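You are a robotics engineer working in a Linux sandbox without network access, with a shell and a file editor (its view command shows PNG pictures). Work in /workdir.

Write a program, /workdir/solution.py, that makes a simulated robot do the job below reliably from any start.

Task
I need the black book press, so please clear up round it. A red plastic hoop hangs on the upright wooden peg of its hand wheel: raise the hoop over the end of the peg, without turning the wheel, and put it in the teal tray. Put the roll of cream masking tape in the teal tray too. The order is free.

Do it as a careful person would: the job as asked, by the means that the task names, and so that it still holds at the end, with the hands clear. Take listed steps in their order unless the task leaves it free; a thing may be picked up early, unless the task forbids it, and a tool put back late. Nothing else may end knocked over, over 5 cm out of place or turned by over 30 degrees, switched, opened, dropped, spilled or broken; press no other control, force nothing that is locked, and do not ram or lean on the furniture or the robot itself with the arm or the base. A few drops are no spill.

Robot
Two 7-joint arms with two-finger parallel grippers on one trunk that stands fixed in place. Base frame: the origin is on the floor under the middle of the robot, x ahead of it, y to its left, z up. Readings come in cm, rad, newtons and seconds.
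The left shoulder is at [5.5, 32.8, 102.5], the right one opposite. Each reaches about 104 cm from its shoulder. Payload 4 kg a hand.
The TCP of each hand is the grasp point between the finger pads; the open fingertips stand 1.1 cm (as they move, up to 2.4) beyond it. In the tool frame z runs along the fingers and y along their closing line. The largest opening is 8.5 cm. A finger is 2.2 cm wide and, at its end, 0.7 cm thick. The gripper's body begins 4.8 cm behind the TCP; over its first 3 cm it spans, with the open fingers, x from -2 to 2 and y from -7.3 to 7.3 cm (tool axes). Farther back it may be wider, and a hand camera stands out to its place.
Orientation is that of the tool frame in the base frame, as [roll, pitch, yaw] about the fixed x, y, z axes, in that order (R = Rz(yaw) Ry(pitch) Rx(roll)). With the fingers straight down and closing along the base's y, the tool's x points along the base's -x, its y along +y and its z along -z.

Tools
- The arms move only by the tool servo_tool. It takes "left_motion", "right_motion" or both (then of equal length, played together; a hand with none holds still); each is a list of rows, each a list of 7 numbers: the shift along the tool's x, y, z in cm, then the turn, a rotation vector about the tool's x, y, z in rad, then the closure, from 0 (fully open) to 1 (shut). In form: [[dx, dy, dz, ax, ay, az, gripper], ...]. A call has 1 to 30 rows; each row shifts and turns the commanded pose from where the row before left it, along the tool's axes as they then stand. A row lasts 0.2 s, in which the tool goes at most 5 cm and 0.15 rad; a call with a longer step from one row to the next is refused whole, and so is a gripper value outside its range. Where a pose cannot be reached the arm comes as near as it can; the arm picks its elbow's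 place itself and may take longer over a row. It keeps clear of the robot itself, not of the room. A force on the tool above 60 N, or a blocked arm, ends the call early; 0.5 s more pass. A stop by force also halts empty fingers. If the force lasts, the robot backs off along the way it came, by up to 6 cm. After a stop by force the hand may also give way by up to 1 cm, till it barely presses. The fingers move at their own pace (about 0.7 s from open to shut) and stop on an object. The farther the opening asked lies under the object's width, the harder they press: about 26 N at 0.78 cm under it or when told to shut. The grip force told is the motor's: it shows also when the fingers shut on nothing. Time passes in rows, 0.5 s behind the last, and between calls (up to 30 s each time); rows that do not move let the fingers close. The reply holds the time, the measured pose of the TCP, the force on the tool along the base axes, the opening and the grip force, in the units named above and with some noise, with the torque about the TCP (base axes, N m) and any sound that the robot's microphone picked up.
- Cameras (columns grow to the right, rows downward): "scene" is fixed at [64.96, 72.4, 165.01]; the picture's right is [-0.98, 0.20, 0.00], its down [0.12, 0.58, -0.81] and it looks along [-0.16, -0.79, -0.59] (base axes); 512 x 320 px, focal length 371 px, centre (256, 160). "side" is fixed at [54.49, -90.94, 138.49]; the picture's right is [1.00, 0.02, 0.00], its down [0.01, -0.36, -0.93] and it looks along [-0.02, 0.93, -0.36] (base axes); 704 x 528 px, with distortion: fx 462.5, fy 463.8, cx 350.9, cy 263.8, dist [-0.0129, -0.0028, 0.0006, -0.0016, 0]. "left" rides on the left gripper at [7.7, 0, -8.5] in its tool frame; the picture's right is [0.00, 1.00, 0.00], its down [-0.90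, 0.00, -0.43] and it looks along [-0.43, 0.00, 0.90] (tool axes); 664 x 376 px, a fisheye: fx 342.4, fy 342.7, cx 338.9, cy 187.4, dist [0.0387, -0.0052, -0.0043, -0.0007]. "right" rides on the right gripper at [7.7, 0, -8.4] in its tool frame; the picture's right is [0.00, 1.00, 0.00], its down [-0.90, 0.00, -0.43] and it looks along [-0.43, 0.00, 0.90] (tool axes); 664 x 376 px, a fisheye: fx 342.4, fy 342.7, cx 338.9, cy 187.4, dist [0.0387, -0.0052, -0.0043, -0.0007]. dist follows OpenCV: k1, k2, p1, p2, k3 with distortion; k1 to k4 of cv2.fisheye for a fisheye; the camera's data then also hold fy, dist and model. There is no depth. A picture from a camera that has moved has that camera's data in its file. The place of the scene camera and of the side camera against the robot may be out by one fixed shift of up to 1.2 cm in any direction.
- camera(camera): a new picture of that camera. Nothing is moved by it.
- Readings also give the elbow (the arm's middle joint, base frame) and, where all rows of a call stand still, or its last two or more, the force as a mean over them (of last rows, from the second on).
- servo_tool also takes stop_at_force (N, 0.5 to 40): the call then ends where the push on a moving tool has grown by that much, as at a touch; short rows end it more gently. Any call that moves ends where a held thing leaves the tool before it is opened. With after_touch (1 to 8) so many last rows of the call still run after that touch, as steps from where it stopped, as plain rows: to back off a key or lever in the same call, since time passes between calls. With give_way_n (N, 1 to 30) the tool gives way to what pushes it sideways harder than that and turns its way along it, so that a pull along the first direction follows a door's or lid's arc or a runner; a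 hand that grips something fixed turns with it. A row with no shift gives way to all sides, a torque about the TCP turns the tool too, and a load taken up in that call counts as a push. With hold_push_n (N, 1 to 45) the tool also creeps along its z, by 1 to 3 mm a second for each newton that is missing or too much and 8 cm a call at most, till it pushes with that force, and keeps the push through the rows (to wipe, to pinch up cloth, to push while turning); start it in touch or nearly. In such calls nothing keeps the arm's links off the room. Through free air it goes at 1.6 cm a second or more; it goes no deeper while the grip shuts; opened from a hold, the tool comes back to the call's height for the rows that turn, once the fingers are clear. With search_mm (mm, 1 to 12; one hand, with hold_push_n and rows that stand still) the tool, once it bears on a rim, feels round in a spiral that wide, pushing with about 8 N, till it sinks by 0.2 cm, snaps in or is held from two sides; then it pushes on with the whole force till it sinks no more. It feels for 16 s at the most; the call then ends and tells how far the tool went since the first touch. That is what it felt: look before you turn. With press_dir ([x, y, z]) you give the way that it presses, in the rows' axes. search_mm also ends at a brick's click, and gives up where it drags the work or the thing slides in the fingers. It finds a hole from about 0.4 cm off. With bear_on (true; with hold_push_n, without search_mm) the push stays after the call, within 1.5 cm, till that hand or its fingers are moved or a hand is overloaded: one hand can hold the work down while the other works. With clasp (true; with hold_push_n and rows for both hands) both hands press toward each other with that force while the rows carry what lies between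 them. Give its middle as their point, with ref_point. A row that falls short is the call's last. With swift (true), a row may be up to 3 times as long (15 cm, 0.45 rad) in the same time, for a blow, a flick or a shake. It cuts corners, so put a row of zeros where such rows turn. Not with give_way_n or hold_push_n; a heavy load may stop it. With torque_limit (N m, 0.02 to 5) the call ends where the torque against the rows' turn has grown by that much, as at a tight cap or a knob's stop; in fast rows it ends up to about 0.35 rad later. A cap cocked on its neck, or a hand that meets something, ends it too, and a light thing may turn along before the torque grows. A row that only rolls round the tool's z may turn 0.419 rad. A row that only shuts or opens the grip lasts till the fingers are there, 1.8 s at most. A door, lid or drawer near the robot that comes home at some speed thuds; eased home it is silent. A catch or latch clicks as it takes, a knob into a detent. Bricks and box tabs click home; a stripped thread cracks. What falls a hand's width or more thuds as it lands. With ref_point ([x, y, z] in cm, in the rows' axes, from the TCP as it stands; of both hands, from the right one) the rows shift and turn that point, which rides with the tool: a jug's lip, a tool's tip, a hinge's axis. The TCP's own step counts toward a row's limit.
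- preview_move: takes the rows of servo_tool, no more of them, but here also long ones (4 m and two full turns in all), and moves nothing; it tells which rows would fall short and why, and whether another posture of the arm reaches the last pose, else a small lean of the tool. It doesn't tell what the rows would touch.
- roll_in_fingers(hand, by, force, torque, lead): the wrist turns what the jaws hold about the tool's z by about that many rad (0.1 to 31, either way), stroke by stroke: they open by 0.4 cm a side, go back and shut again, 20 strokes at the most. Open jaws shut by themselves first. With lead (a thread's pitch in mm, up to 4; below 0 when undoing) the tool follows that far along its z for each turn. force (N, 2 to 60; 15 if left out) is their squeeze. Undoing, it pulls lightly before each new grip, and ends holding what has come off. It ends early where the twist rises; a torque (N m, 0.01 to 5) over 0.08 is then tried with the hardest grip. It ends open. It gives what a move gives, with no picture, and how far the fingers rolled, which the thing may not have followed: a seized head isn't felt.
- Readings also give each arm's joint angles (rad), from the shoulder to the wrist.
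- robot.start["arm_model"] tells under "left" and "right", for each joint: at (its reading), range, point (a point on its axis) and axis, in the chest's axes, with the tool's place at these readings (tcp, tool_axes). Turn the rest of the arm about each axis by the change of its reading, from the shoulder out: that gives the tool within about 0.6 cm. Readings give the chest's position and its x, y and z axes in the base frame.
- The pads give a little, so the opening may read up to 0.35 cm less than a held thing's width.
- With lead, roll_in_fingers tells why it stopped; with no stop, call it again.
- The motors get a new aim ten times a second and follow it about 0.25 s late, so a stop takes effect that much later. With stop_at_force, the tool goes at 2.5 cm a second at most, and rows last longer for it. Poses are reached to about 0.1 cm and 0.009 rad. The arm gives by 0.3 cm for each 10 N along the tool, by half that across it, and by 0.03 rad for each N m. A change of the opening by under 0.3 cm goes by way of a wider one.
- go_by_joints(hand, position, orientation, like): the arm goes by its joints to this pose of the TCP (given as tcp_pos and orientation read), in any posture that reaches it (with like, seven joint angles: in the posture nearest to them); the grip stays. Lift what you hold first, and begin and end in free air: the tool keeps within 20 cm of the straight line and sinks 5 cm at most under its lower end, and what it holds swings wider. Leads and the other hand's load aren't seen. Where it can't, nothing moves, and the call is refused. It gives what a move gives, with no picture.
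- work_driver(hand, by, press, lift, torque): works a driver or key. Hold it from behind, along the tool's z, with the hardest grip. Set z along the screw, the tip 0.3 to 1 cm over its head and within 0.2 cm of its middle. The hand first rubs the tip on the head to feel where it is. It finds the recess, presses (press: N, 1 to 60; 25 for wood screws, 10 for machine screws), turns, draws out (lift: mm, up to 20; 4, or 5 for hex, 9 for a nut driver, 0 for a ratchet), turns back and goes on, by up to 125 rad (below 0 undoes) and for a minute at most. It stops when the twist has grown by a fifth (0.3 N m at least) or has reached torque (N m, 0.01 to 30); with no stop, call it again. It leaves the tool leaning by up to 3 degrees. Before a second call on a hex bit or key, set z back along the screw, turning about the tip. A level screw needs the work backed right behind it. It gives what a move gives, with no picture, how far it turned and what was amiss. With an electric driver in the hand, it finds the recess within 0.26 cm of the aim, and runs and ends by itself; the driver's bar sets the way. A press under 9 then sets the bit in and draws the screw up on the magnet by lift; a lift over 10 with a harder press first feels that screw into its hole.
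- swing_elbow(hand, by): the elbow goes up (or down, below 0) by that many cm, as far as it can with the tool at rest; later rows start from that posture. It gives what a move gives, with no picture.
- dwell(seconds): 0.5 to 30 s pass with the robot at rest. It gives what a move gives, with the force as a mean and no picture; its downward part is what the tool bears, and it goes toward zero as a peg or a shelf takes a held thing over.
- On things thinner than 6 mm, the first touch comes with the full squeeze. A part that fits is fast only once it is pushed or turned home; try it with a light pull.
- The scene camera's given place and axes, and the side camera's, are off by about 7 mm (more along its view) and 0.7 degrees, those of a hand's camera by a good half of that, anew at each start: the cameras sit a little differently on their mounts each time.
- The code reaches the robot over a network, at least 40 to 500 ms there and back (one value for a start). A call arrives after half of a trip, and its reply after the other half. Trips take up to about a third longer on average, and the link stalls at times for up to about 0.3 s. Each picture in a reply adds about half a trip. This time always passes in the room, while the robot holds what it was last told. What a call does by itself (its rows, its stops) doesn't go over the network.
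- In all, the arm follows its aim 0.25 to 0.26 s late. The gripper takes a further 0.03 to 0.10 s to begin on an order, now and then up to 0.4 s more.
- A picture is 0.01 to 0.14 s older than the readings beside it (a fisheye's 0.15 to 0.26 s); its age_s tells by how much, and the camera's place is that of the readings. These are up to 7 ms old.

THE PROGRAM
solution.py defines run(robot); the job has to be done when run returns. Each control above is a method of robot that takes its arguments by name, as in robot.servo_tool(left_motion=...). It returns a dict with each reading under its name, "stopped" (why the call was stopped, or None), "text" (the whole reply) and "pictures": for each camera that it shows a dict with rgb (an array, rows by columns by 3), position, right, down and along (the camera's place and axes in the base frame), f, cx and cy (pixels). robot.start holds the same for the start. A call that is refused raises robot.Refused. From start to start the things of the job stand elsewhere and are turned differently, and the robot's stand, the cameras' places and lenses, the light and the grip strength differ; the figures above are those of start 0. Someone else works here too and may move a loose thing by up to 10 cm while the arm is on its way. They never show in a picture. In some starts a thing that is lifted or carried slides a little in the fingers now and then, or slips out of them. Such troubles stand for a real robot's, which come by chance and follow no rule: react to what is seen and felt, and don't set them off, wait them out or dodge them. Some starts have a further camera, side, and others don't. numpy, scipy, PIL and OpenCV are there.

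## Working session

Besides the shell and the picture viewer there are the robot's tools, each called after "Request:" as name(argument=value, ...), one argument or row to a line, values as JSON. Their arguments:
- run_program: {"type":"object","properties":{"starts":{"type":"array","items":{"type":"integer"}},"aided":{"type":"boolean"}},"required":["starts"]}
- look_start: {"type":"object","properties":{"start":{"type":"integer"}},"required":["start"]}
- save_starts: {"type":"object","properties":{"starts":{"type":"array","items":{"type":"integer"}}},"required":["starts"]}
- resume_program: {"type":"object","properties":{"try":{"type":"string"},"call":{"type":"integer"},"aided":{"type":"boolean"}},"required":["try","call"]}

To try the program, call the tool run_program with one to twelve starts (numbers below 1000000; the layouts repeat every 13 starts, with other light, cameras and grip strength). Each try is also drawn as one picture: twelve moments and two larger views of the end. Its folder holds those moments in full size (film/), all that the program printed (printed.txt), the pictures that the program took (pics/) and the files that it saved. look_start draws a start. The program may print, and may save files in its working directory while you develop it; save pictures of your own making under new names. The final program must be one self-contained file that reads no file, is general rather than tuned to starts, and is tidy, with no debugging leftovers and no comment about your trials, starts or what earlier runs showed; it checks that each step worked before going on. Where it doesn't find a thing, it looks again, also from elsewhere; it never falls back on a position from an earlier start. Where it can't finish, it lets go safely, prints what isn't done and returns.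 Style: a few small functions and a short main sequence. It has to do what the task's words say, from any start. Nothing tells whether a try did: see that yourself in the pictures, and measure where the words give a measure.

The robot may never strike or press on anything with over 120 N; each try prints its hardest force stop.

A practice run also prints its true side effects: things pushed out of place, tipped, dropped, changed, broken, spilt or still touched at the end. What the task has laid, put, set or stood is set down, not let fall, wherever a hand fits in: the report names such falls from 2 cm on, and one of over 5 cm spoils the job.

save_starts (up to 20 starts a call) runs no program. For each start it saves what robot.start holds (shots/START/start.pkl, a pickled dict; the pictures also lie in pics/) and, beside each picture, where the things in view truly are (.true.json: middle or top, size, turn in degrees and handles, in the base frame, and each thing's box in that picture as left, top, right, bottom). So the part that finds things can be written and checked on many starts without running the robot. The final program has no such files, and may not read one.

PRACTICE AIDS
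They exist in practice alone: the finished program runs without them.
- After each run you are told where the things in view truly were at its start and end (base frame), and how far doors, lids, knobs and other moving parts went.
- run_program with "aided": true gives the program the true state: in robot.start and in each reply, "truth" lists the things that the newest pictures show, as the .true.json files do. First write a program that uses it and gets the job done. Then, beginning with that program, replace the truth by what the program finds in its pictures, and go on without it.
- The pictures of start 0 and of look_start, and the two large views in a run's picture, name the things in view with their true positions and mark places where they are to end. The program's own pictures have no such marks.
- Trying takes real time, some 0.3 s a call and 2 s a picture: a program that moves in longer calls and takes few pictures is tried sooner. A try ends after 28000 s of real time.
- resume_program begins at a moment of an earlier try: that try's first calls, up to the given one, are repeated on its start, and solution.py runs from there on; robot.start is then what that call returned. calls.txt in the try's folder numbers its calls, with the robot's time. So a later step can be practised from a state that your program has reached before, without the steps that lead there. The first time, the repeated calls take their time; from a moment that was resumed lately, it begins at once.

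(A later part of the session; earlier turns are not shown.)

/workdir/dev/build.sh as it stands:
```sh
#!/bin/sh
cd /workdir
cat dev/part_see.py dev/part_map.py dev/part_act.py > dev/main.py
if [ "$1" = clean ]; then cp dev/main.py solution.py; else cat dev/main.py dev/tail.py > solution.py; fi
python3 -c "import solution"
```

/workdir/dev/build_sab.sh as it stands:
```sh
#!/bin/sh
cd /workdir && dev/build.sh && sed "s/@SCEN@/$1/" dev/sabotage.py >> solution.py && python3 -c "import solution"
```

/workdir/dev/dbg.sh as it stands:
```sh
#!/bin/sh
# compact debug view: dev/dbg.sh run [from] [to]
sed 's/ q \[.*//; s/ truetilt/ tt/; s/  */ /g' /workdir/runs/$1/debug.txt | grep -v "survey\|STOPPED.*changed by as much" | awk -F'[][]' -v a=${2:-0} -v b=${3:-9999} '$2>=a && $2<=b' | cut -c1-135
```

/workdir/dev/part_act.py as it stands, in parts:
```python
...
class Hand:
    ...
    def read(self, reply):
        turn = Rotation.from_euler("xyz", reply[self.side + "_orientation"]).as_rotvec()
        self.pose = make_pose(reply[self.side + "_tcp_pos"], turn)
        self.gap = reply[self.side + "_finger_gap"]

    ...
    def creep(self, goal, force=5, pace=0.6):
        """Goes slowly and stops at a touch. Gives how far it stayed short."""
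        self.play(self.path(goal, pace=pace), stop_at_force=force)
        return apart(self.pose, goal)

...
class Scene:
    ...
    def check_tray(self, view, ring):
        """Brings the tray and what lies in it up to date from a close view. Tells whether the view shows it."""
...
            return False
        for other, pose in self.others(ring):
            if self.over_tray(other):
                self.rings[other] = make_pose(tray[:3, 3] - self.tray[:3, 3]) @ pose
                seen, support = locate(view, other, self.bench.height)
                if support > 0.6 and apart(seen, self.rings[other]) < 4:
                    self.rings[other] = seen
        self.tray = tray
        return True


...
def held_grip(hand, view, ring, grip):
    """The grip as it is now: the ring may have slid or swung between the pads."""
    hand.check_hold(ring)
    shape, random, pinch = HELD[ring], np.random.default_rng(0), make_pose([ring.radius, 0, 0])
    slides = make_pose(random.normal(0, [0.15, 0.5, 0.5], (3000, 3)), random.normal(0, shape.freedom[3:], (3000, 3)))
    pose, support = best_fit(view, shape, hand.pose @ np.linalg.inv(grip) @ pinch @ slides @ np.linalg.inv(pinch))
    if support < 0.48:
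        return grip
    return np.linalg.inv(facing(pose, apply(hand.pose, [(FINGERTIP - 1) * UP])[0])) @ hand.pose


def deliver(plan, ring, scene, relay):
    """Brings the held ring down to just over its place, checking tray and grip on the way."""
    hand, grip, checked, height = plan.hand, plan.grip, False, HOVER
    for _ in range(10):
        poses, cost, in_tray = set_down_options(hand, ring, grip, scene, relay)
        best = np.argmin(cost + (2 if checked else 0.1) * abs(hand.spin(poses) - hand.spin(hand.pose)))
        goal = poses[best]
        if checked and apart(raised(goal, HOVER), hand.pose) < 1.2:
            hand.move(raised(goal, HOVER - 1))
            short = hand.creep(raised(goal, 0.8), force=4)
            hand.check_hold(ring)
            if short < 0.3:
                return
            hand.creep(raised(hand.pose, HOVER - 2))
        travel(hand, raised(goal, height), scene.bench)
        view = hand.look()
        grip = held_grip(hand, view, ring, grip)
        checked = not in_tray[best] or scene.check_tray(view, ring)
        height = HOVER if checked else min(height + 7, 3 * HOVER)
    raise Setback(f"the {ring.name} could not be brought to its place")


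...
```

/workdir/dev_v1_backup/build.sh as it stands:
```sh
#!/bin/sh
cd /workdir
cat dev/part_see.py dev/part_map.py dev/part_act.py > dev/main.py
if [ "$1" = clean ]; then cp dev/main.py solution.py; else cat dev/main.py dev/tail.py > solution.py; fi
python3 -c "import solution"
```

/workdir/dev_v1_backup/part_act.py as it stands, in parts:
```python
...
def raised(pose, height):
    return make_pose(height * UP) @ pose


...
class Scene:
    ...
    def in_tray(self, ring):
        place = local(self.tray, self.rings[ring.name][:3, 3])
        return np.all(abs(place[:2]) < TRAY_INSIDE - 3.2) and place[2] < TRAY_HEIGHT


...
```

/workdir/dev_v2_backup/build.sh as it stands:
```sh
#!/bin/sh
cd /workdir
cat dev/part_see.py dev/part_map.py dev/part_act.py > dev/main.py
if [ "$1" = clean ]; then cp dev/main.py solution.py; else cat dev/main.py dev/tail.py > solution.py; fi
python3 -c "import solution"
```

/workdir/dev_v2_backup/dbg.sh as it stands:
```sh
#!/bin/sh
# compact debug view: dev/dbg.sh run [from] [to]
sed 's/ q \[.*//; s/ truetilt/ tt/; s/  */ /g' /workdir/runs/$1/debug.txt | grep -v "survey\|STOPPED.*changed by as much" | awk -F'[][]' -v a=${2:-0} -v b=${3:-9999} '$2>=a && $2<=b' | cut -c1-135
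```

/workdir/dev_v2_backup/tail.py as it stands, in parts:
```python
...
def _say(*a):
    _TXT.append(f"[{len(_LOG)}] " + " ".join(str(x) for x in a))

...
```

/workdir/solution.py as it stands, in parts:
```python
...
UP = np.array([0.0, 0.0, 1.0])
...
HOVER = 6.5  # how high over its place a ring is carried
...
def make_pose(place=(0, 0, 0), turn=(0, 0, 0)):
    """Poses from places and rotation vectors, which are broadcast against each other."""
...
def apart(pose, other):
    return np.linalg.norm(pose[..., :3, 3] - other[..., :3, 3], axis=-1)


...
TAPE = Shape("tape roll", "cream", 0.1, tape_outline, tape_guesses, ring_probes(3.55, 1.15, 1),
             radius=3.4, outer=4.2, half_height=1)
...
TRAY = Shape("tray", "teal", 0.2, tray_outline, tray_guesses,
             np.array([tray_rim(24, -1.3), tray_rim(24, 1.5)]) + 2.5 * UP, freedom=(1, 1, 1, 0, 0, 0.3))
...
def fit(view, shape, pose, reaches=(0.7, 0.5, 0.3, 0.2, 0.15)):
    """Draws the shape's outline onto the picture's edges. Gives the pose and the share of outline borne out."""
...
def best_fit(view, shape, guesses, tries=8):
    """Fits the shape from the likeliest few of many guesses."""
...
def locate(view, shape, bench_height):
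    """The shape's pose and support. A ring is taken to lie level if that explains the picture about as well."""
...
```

View /workdir/runs/016_start103/film.png

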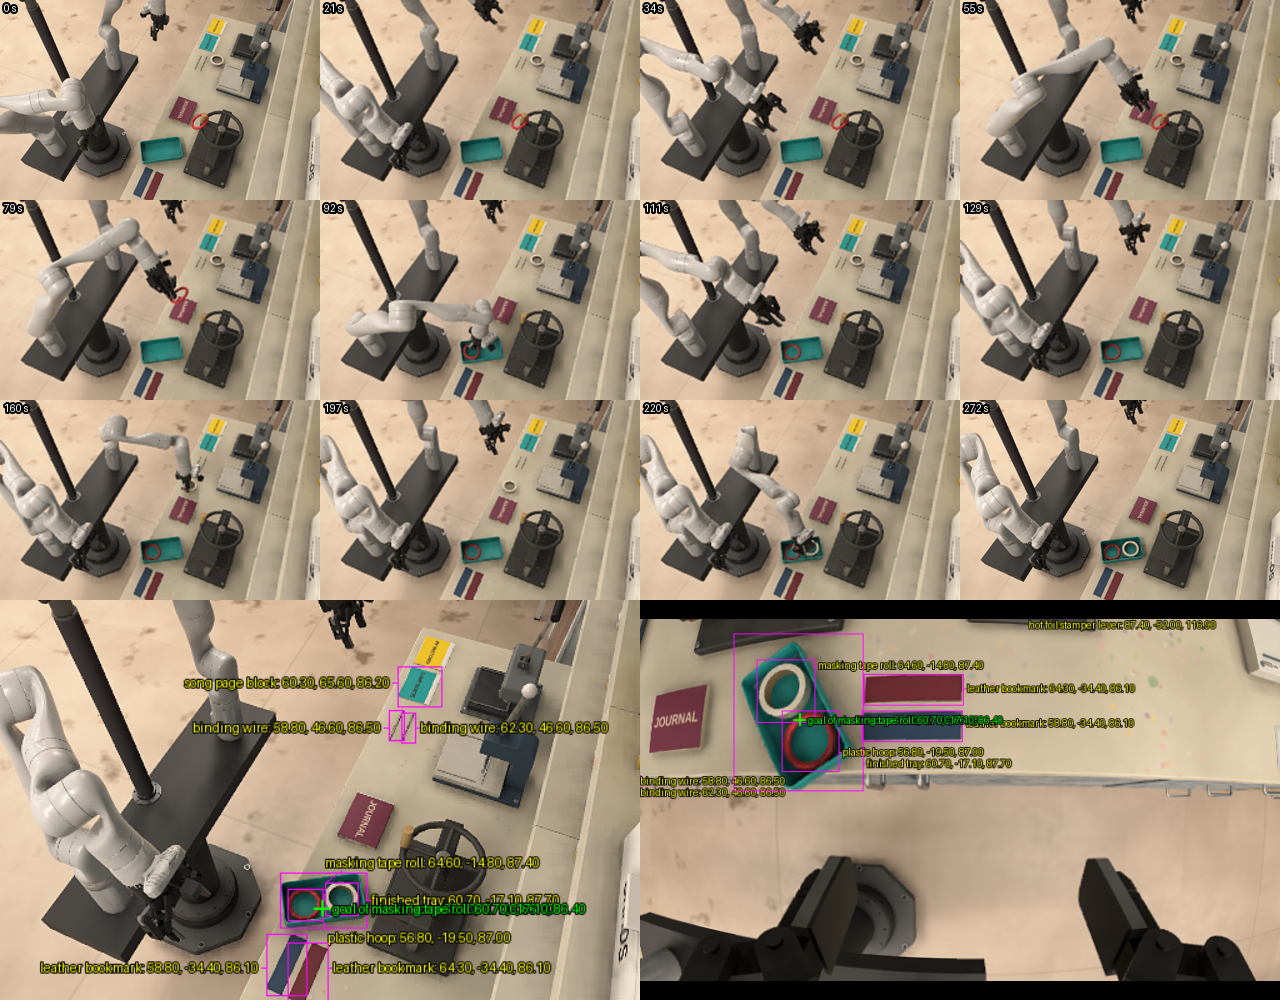

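```bash
cd /workdir && cp solution.py solution_v3_12of12.py.bak && python3 - <<'EOF'
def sub(path, old, new):
    s=open(path).read()
    assert s.count(old)==1, (path, old, s.count(old))
    open(path,'w').write(s.replace(old,new))
A='dev/part_act.py'
sub(A,'''        tray, support = max(fit(view, TRAY, self.tray), locate(view, TRAY, self.bench.height), key=merit)
        if support < 0.35 or apart(tray, self.tray) > 14 or abs(tray[2, 3] - self.tray[2, 3]) > 1.8:
            return False
''','''        near, near_support = fit(view, TRAY, self.tray)
        tray, support = max((near, near_support), locate(view, TRAY, self.bench.height), key=merit)
        if support < 0.4 or apart(tray, self.tray) > 14 or abs(tray[2, 3] - self.tray[2, 3]) > 1.8:
            return near_support > 0.25 and apart(near, self.tray) < 0.9  # mostly hidden, but where it was
''')
sub(A,'''        checked = not in_tray[best] or scene.check_tray(view, ring)
''','''        checked = not in_tray[best] or scene.check_tray(view, ring) or checked
''')
sub(A,'''            hand.creep(raised(hand.pose, HOVER - 2))
''','''            hand.creep(raised(hand.pose, HOVER - 2))
            checked = False
''')
sub(A,'''    """The grip as it is now: the ring may have slid or swung between the pads."""''',
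'''    """The grip as it is now: the ring may have slid or swung between the pads, or be held by its far wall."""''')
sub(A,'''    pose, support = best_fit(view, shape, hand.pose''','''    slides = np.r_[slides, slides @ make_pose(turn=np.pi * UP)]
    pose, support = best_fit(view, shape, hand.pose''')
EOF
cat >> dev/sabotage.py <<'EOF'
_deliver3 = deliver
def _dl3(plan, ring, scene, relay):
    if _SCEN == "flip" and ring is TAPE:
        pinch = make_pose([ring.radius, 0, 0])
        plan = plan._replace(grip=pinch @ make_pose(turn=np.pi * UP) @ np.linalg.inv(pinch) @ plan.grip)
        _say("BELIEVED GRIP FLIPPED")
    return _deliver3(plan, ring, scene, relay)
deliver = _dl3
EOF
dev/build_sab.sh flip
```

```text
(no output)
```

Request:
run_program(
  starts=[108,109,106],
  aided=true,
)

```text
start 108: the program ran to its end; ended at 240 s after 97 calls; force stops 0; side effects: none; picture: runs/017_start108/film.png
truly, at the start (base frame, cm): plastic hoop middle [69.6, -3.0, 111.2], turned 90.0 degrees; finished tray top [63.9, -26.8, 86.4], turned -17.0 degrees; masking tape roll middle [72.4, 18.0, 87.0], turned 46.0 degrees; binding wire middle [53.8, 38.7, 86.5], turned -90.0 degrees; leather bookmark middle [53.8, -42.3, 86.1], turned -90.0 degrees; binding wire middle [57.3, 38.7, 86.5], turned -90.0 degrees; leather bookmark middle [59.3, -42.3, 86.1], turned -90.0 degrees; finished tray middle [63.9, -26.8, 87.7], turned -17.0 degrees; song page block middle [55.3, 57.7, 86.2], turned -90.0 degrees
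truly, at the end (base frame, cm): plastic hoop middle [68.1, -28.4, 87.0], turned 100.0 degrees; finished tray top [63.6, -27.1, 86.4], turned -16.0 degrees; masking tape roll middle [59.4, -25.6, 87.4], turned 39.0 degrees; binding wire middle [53.8, 38.7, 86.5], turned -90.0 degrees; leather bookmark middle [53.8, -42.3, 86.1], turned -90.0 degrees; binding wire middle [57.3, 38.7, 86.5], turned -90.0 degrees; leather bookmark middle [59.3, -42.3, 86.1], turned -90.0 degrees; hot foil stamper lever middle [82.4, -47.0, 116.9], turned to -0.0 degrees (shut 0.0, open 70.0); song page block middle [55.3, 57.7, 86.2], turned -90.0 degrees; wire closer lever middle [85.1, 45.0, 114.8], turned to -0.0 degrees (shut 0.0, open 60.0); finished tray middle [63.6, -27.1, 87.7], turned -16.0 degrees; hot foil stamper ram middle [79.3, -47.0, 95.3], slid to 0.0 (shut 0.0, open 3.4); wire closer ram middle [82.3, 45.0, 95.9], slid to 0.0 (shut 0.0, open 3.2)
truly, parts that move: wire closer lever turns from 0 (shut) to 60 (open) degrees: -0 at the start, -0 to -0 on the way, -0 at the end; wire closer ram slides from 0 (shut) to 32 (open) mm: 0 at the start, 0 to 0 on the way, 0 at the end; hot foil stamper lever turns from 0 (shut) to 70 (open) degrees: -0 at the start, -0 to -0 on the way, -0 at the end; hot foil stamper ram slides from 0 (shut) to 34 (open) mm: 0 at the start, 0 to 0 on the way, 0 at the end; book press crank wheel turns from 0 (shut) to 1080 (open) degrees: 0 at the start, 0 to 0 on the way, 0 at the end; book press platen slides from 0 (shut) to 59 (open) mm: 0 at the start, 0 to 0 on the way, 0 at the end; book press rubber pad slides from 0 (shut) to 12 (open) mm: -0 at the start, -0 to -0 on the way, -0 at the end; hot foil stamper power switch turns from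 -25 (shut) to 25 (open) degrees: -25 at the start, -25 to -25 on the way, -25 at the end
[60] Looking again: the fingers met something on their way to the tape roll.

start 109: the program ran to its end; ended at 244 s after 98 calls; force stops 0; side effects: none; picture: runs/017_start109/film.png
truly, at the start (base frame, cm): plastic hoop middle [74.6, -8.0, 111.2], turned 90.0 degrees; finished tray top [61.9, -16.2, 86.4], turned 94.0 degrees; masking tape roll middle [66.4, 20.4, 87.0], turned 160.0 degrees; leather bookmark middle [58.8, -37.7, 86.1], turned -90.0 degrees; binding wire middle [58.8, 43.3, 86.5], turned -90.0 degrees; binding wire middle [62.3, 43.3, 86.5], turned -90.0 degrees; leather bookmark middle [64.3, -37.7, 86.1], turned -90.0 degrees; finished tray middle [61.9, -16.2, 87.7], turned 94.0 degrees
truly, at the end (base frame, cm): plastic hoop middle [62.3, -20.8, 87.0], turned 36.0 degrees; finished tray top [61.9, -16.2, 86.4], turned 93.0 degrees; masking tape roll middle [61.8, -11.5, 87.4], turned -174.0 degrees; binding wire middle [58.8, 43.3, 86.5], turned -90.0 degrees; leather bookmark middle [58.8, -37.7, 86.1], turned -90.0 degrees; binding wire middle [62.3, 43.3, 86.5], turned -90.0 degrees; leather bookmark middle [64.3, -37.7, 86.1], turned -90.0 degrees; song page block middle [60.3, 62.3, 86.2], turned -90.0 degrees; hot foil stamper lever middle [87.4, -52.0, 116.9], turned to -0.0 degrees (shut 0.0, open 70.0)
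truly, parts that move: hot foil stamper lever turns from 0 (shut) to 70 (open) degrees: -0 at the start, -0 to -0 on the way, -0 at the end; wire closer lever turns from 0 (shut) to 60 (open) degrees: -0 at the start, -0 to -0 on the way, -0 at the end; book press crank wheel turns from 0 (shut) to 1080 (open) degrees: 0 at the start, 0 to 0 on the way, 0 at the end; book press platen slides from 0 (shut) to 59 (open) mm: 0 at the start, 0 to 0 on the way, 0 at the end; book press rubber pad slides from 0 (shut) to 12 (open) mm: -0 at the start, -0 to -0 on the way, -0 at the end; hot foil stamper ram slides from 0 (shut) to 34 (open) mm: 0 at the start, 0 to 0 on the way, 0 at the end; wire closer ram slides from 0 (shut) to 32 (open) mm: 0 at the start, 0 to 0 on the way, 0 at the end
[61] Looking again: the fingers did not get hold of the tape roll.

start 106: the program ran to its end; ended at 265 s after 80 calls; force stops 0; side effects: none; picture: runs/017_start106/film.png
truly, at the start (base frame, cm): plastic hoop middle [74.6, -3.0, 111.2], turned 90.0 degrees; finished tray top [63.0, -11.1, 86.4], turned 90.0 degrees; masking tape roll middle [84.8, 29.7, 87.0], turned -28.0 degrees; leather bookmark middle [58.8, -32.1, 86.1], turned -90.0 degrees; binding wire middle [58.8, 48.9, 86.5], turned -90.0 degrees; leather bookmark middle [64.3, -32.1, 86.1], turned -90.0 degrees; binding wire middle [62.3, 48.9, 86.5], turned -90.0 degrees; glued journal middle [62.3, 11.9, 86.7], turned -90.0 degrees; finished tray middle [63.0, -11.1, 87.7], turned 90.0 degrees
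truly, at the end (base frame, cm): plastic hoop middle [63.0, -15.6, 87.0], turned 40.0 degrees; finished tray top [63.0, -11.1, 86.4], turned 90.0 degrees; masking tape roll middle [63.0, -6.3, 87.4], turned -31.0 degrees; binding wire middle [58.8, 48.9, 86.5], turned -90.0 degrees; leather bookmark middle [58.8, -32.1, 86.1], turned -90.0 degrees; binding wire middle [62.3, 48.9, 86.5], turned -90.0 degrees; leather bookmark middle [64.3, -32.1, 86.1], turned -90.0 degrees; hot foil stamper lever middle [87.4, -47.0, 116.9], turned to -0.0 degrees (shut 0.0, open 70.0)
truly, parts that move: hot foil stamper lever turns from 0 (shut) to 70 (open) degrees: -0 at the start, -0 to -0 on the way, -0 at the end; book press crank wheel turns from 0 (shut) to 1080 (open) degrees: 0 at the start, 0 to 0 on the way, 0 at the end; wire closer lever turns from 0 (shut) to 60 (open) degrees: -0 at the start, -0 to -0 on the way, -0 at the end; book press platen slides from 0 (shut) to 59 (open) mm: 0 at the start, 0 to 0 on the way, 0 at the end; book press rubber pad slides from 0 (shut) to 12 (open) mm: -0 at the start, -0 to -0 on the way, -0 at the end; hot foil stamper ram slides from 0 (shut) to 34 (open) mm: 0 at the start, 0 to 0 on the way, 0 at the end; wire closer ram slides from 0 (shut) to 32 (open) mm: 0 at the start, 0 to 0 on the way, 0 at the end
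```

```bash
cd /workdir && dev/dbg.sh 017_start108 22 90; echo; dev/dbg.sh 017_start109 68 90; echo; dev/dbg.sh 017_start106 48 72
```

```text
[22] PLAN hoop 0.4 right tcp [ 66.03 -3.04 109.93] z [ 0.63 0. -0.78] x [0.02 1. 0.02] relay [55.2 17.2] front 47.2
[25] see hoop: 0.86 at [ 69.43 -3.05 111.09] tilt 39 err [-0.17 -0.05 -0.11] tt 39
[27] creep right to [ 65.97 -2.95 109.52] short 0.19 gap 2.85
[29] creep right to [ 66.68 -2.87 110.41] short 0.23 gap 1.48
[31] creep right to [ 66.5 -2.82 122.98] short 0.23 gap 1.48
[32] creep right to [ 55.56 -2.98 123.13] short 0.12 gap 1.48
[34] held hoop: 0.67 at [ 67.86 -28.19 94.33] tilt 1 err [-0.24 -0.09 -0.17] tt 2
[34] gap 1.48 tips in ring [ 3.37 0. -1.45] z [-0.02 0. -1. ]
[34] see tray: 0.74 at [ 63.66 -26.88 85.75] tilt 0 err [-0.24 -0.08 -0.2 ] tt 0
[36] creep right to [ 64.68 -28.67 89.46] short 0.07 gap 1.48
[38] creep right to [ 64.64 -28.7 86.84] short 2.00 gap 1.48
[40] creep right to [ 64.55 -28.7 93.84] short 0.10 gap 1.92
[41] creep right to [ 64.6 -28.7 97.94] short 0.13 gap 1.92
[50] PLAN tape roll 6.5 left tcp [70.3 20.89 88.95] z [ 0.48 0.22 -0.85] x [0.77 0.34 0.53] relay [55.2 16.8] front 47.2
[53] see tape roll: 0.94 at [72.53 18.15 86.98] tilt 0 err [ 0.13 0.15 -0.02] tt 0
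[55] creep left to [70.29 20.88 88.48] short 0.97 gap 2.85
[58] creep left to [67.47 19.57 93.48] short 0.15 gap 3.32
[59] creep left to [67.34 19.59 97.97] short 0.25 gap 3.32
[60] PRINT Looking again: the fingers met something on their way to the tape roll.
[68] PLAN tape roll 6.3 left tcp [66.12 20.97 88.85] z [ 0.25 -0.23 -0.94] x [ 0.7 -0.63 0.34] relay [55.6 17.2] front 47.6
[71] see tape roll: 0.94 at [68.65 22.78 86.91] tilt 0 err [ 0.05 -0.12 -0.09] tt 0
[73] creep left to [65.98 20.62 88.4 ] short 0.21 gap 2.79
[75] BELIEVED GRIP FLIPPED
[77] held tape roll: 0.74 at [ 64.51 -20.9 93.87] tilt 1 err [ 0.01 -0.1 -0.13] tt 1
[77] gap 1.65 tips in ring [ 3.34 0.36 -0.48] z [-0.01 0.36 -0.93]
[77] see tray: 0.57 at [ 64. -26.91 85.7 ] tilt 0 err [ 0.1 -0.11 -0.25] tt 0
[77] see hoop: 0.94 at [ 68.32 -28.35 86.9 ] tilt 0 err [ 0.12 -0.05 -0.1 ] tt 0
[79] held tape roll: 0.72 at [ 59.72 -25.52 93.35] tilt 1 err [ 0.02 -0.12 -0.15] tt 1
[79] gap 1.65 tips in ring [ 3.28 0.35 -0.43] z [-0.01 0.35 -0.94]
[79] see tray: 0.48 at [ 63.92 -26.98 85.71] tilt 0 err [ 0.02 -0.18 -0.24] tt 0
[79] see hoop: 0.92 at [ 68.27 -28.4 86.88] tilt 0 err [ 0.07 -0.1 -0.12] tt 0
[81] creep left to [ 56.57 -27.19 89.73] short 0.07 gap 1.65
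[83] creep left to [ 56.58 -27.24 86.89] short 2.15 gap 1.65
[85] creep left to [ 55.39 -25.95 93.73] short 0.05 gap 2.13
[86] creep left to [ 55.37 -25.9 97.99] short 0.06 gap 2.13

[69] PLAN tape roll 0.5 left tcp [72.94 18.13 89.07] z [ 0.1 -0.14 -0.98] x [ 0.58 -0.8 0.17] relay [60.8 21.6] front 52.8
[72] see tape roll: 0.97 at [75.56 19.62 86.86] tilt 0 err [-0.04 -0.28 -0.14] tt 0
[74] creep left to [72.67 17.83 88.27] short 0.31 gap 2.76
[76] BELIEVED GRIP FLIPPED
[78] held tape roll: 0.67 at [66.56 -6.9 93.92] tilt 1 err [-0.04 -0.2 -0.18] tt 1
[78] gap 1.52 tips in ring [ 3.27 0.2 -0.61] z [-0.01 0.2 -0.98]
[78] see tray: 0.57 at [ 61.96 -16.35 85.67] tilt 0 err [ 0.06 -0.15 -0.28] tt 0
[78] see hoop: 0.97 at [ 62.35 -20.94 86.87] tilt 0 err [ 0.05 -0.14 -0.13] tt 0
[80] held tape roll: 0.72 at [ 61.76 -11.76 93.51] tilt 0 err [ 0.06 -0.16 -0.09] tt 2
[80] gap 1.52 tips in ring [ 3.28 0.2 -0.69] z [-0.01 0.2 -0.98]
[80] see tray: 0.57 at [ 61.97 -16.33 85.71] tilt 0 err [ 0.07 -0.13 -0.24] tt 0
[80] see hoop: 1.00 at [ 62.38 -20.94 86.87] tilt 0 err [ 0.08 -0.14 -0.13] tt 0
[82] creep left to [ 59.7 -14.37 89.58] short 0.07 gap 1.52
[84] creep left to [ 59.75 -14.36 86.91] short 2.15 gap 1.52
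[86] creep left to [ 58.91 -13.8 93.96] short 0.07 gap 2.0
[87] creep left to [ 58.91 -13.87 98.01] short 0.07 gap 2.0

[50] PLAN tape roll 14.4 left tcp [82.38 27.44 88.99] z [ 0.3 -0.17 -0.94] x [ 0.81 -0.47 0.34] relay [60.4 27.6] front 52.4
[53] see tape roll: 0.97 at [84.96 29.78 87.05] tilt 0 err [0.16 0.08 0.05] tt 0
[55] creep left to [82.79 27.11 88.54] short 0.13 gap 2.8
[57] BELIEVED GRIP FLIPPED
[60] held tape roll: 0.71 at [68.51 -2.27 94.23] tilt 2 err [ 0.11 -0.07 0.03] tt 2
[60] gap 1.63 tips in ring [ 3.41 0.38 -0.76] z [-0.02 0.38 -0.93]
[60] see tray: 0.56 at [ 63.23 -11.03 85.8 ] tilt 0 err [ 0.23 0.07 -0.15] tt 0
[60] see hoop: 0.99 at [ 63.22 -15.59 86.9 ] tilt 0 err [ 0.22 0.01 -0.1 ] tt 0
[62] held tape roll: 0.73 at [63.39 -6.5 94.11] tilt 1 err [ 0.09 -0.1 0.01] tt 3
[62] gap 1.63 tips in ring [ 3.34 0.39 -0.66] z [-0.02 0.39 -0.92]
[62] see tray: 0.57 at [ 63.17 -11.02 85.79] tilt 0 err [ 0.17 0.08 -0.16] tt 0
[62] see hoop: 0.99 at [ 63.17 -15.55 86.89] tilt 0 err [ 0.17 0.05 -0.11] tt 0
[64] creep left to [60.73 -8.81 89.73] short 0.07 gap 1.63
[66] creep left to [60.78 -8.83 87.05] short 2.13 gap 1.63
[68] creep left to [59.03 -7.75 93.77] short 0.15 gap 2.12
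[69] creep left to [59.17 -7.78 98.15] short 0.15 gap 2.12
```

```bash
cd /workdir && dev/build.sh clean && md5sum solution.py && grep -n "truth\|pickle\|open(\|_say\|SCEN" solution.py; awk 'length>120' solution.py | wc -l
```

```text
fa164bbc698616805945c3ecc7bcc0df  solution.py
0
```

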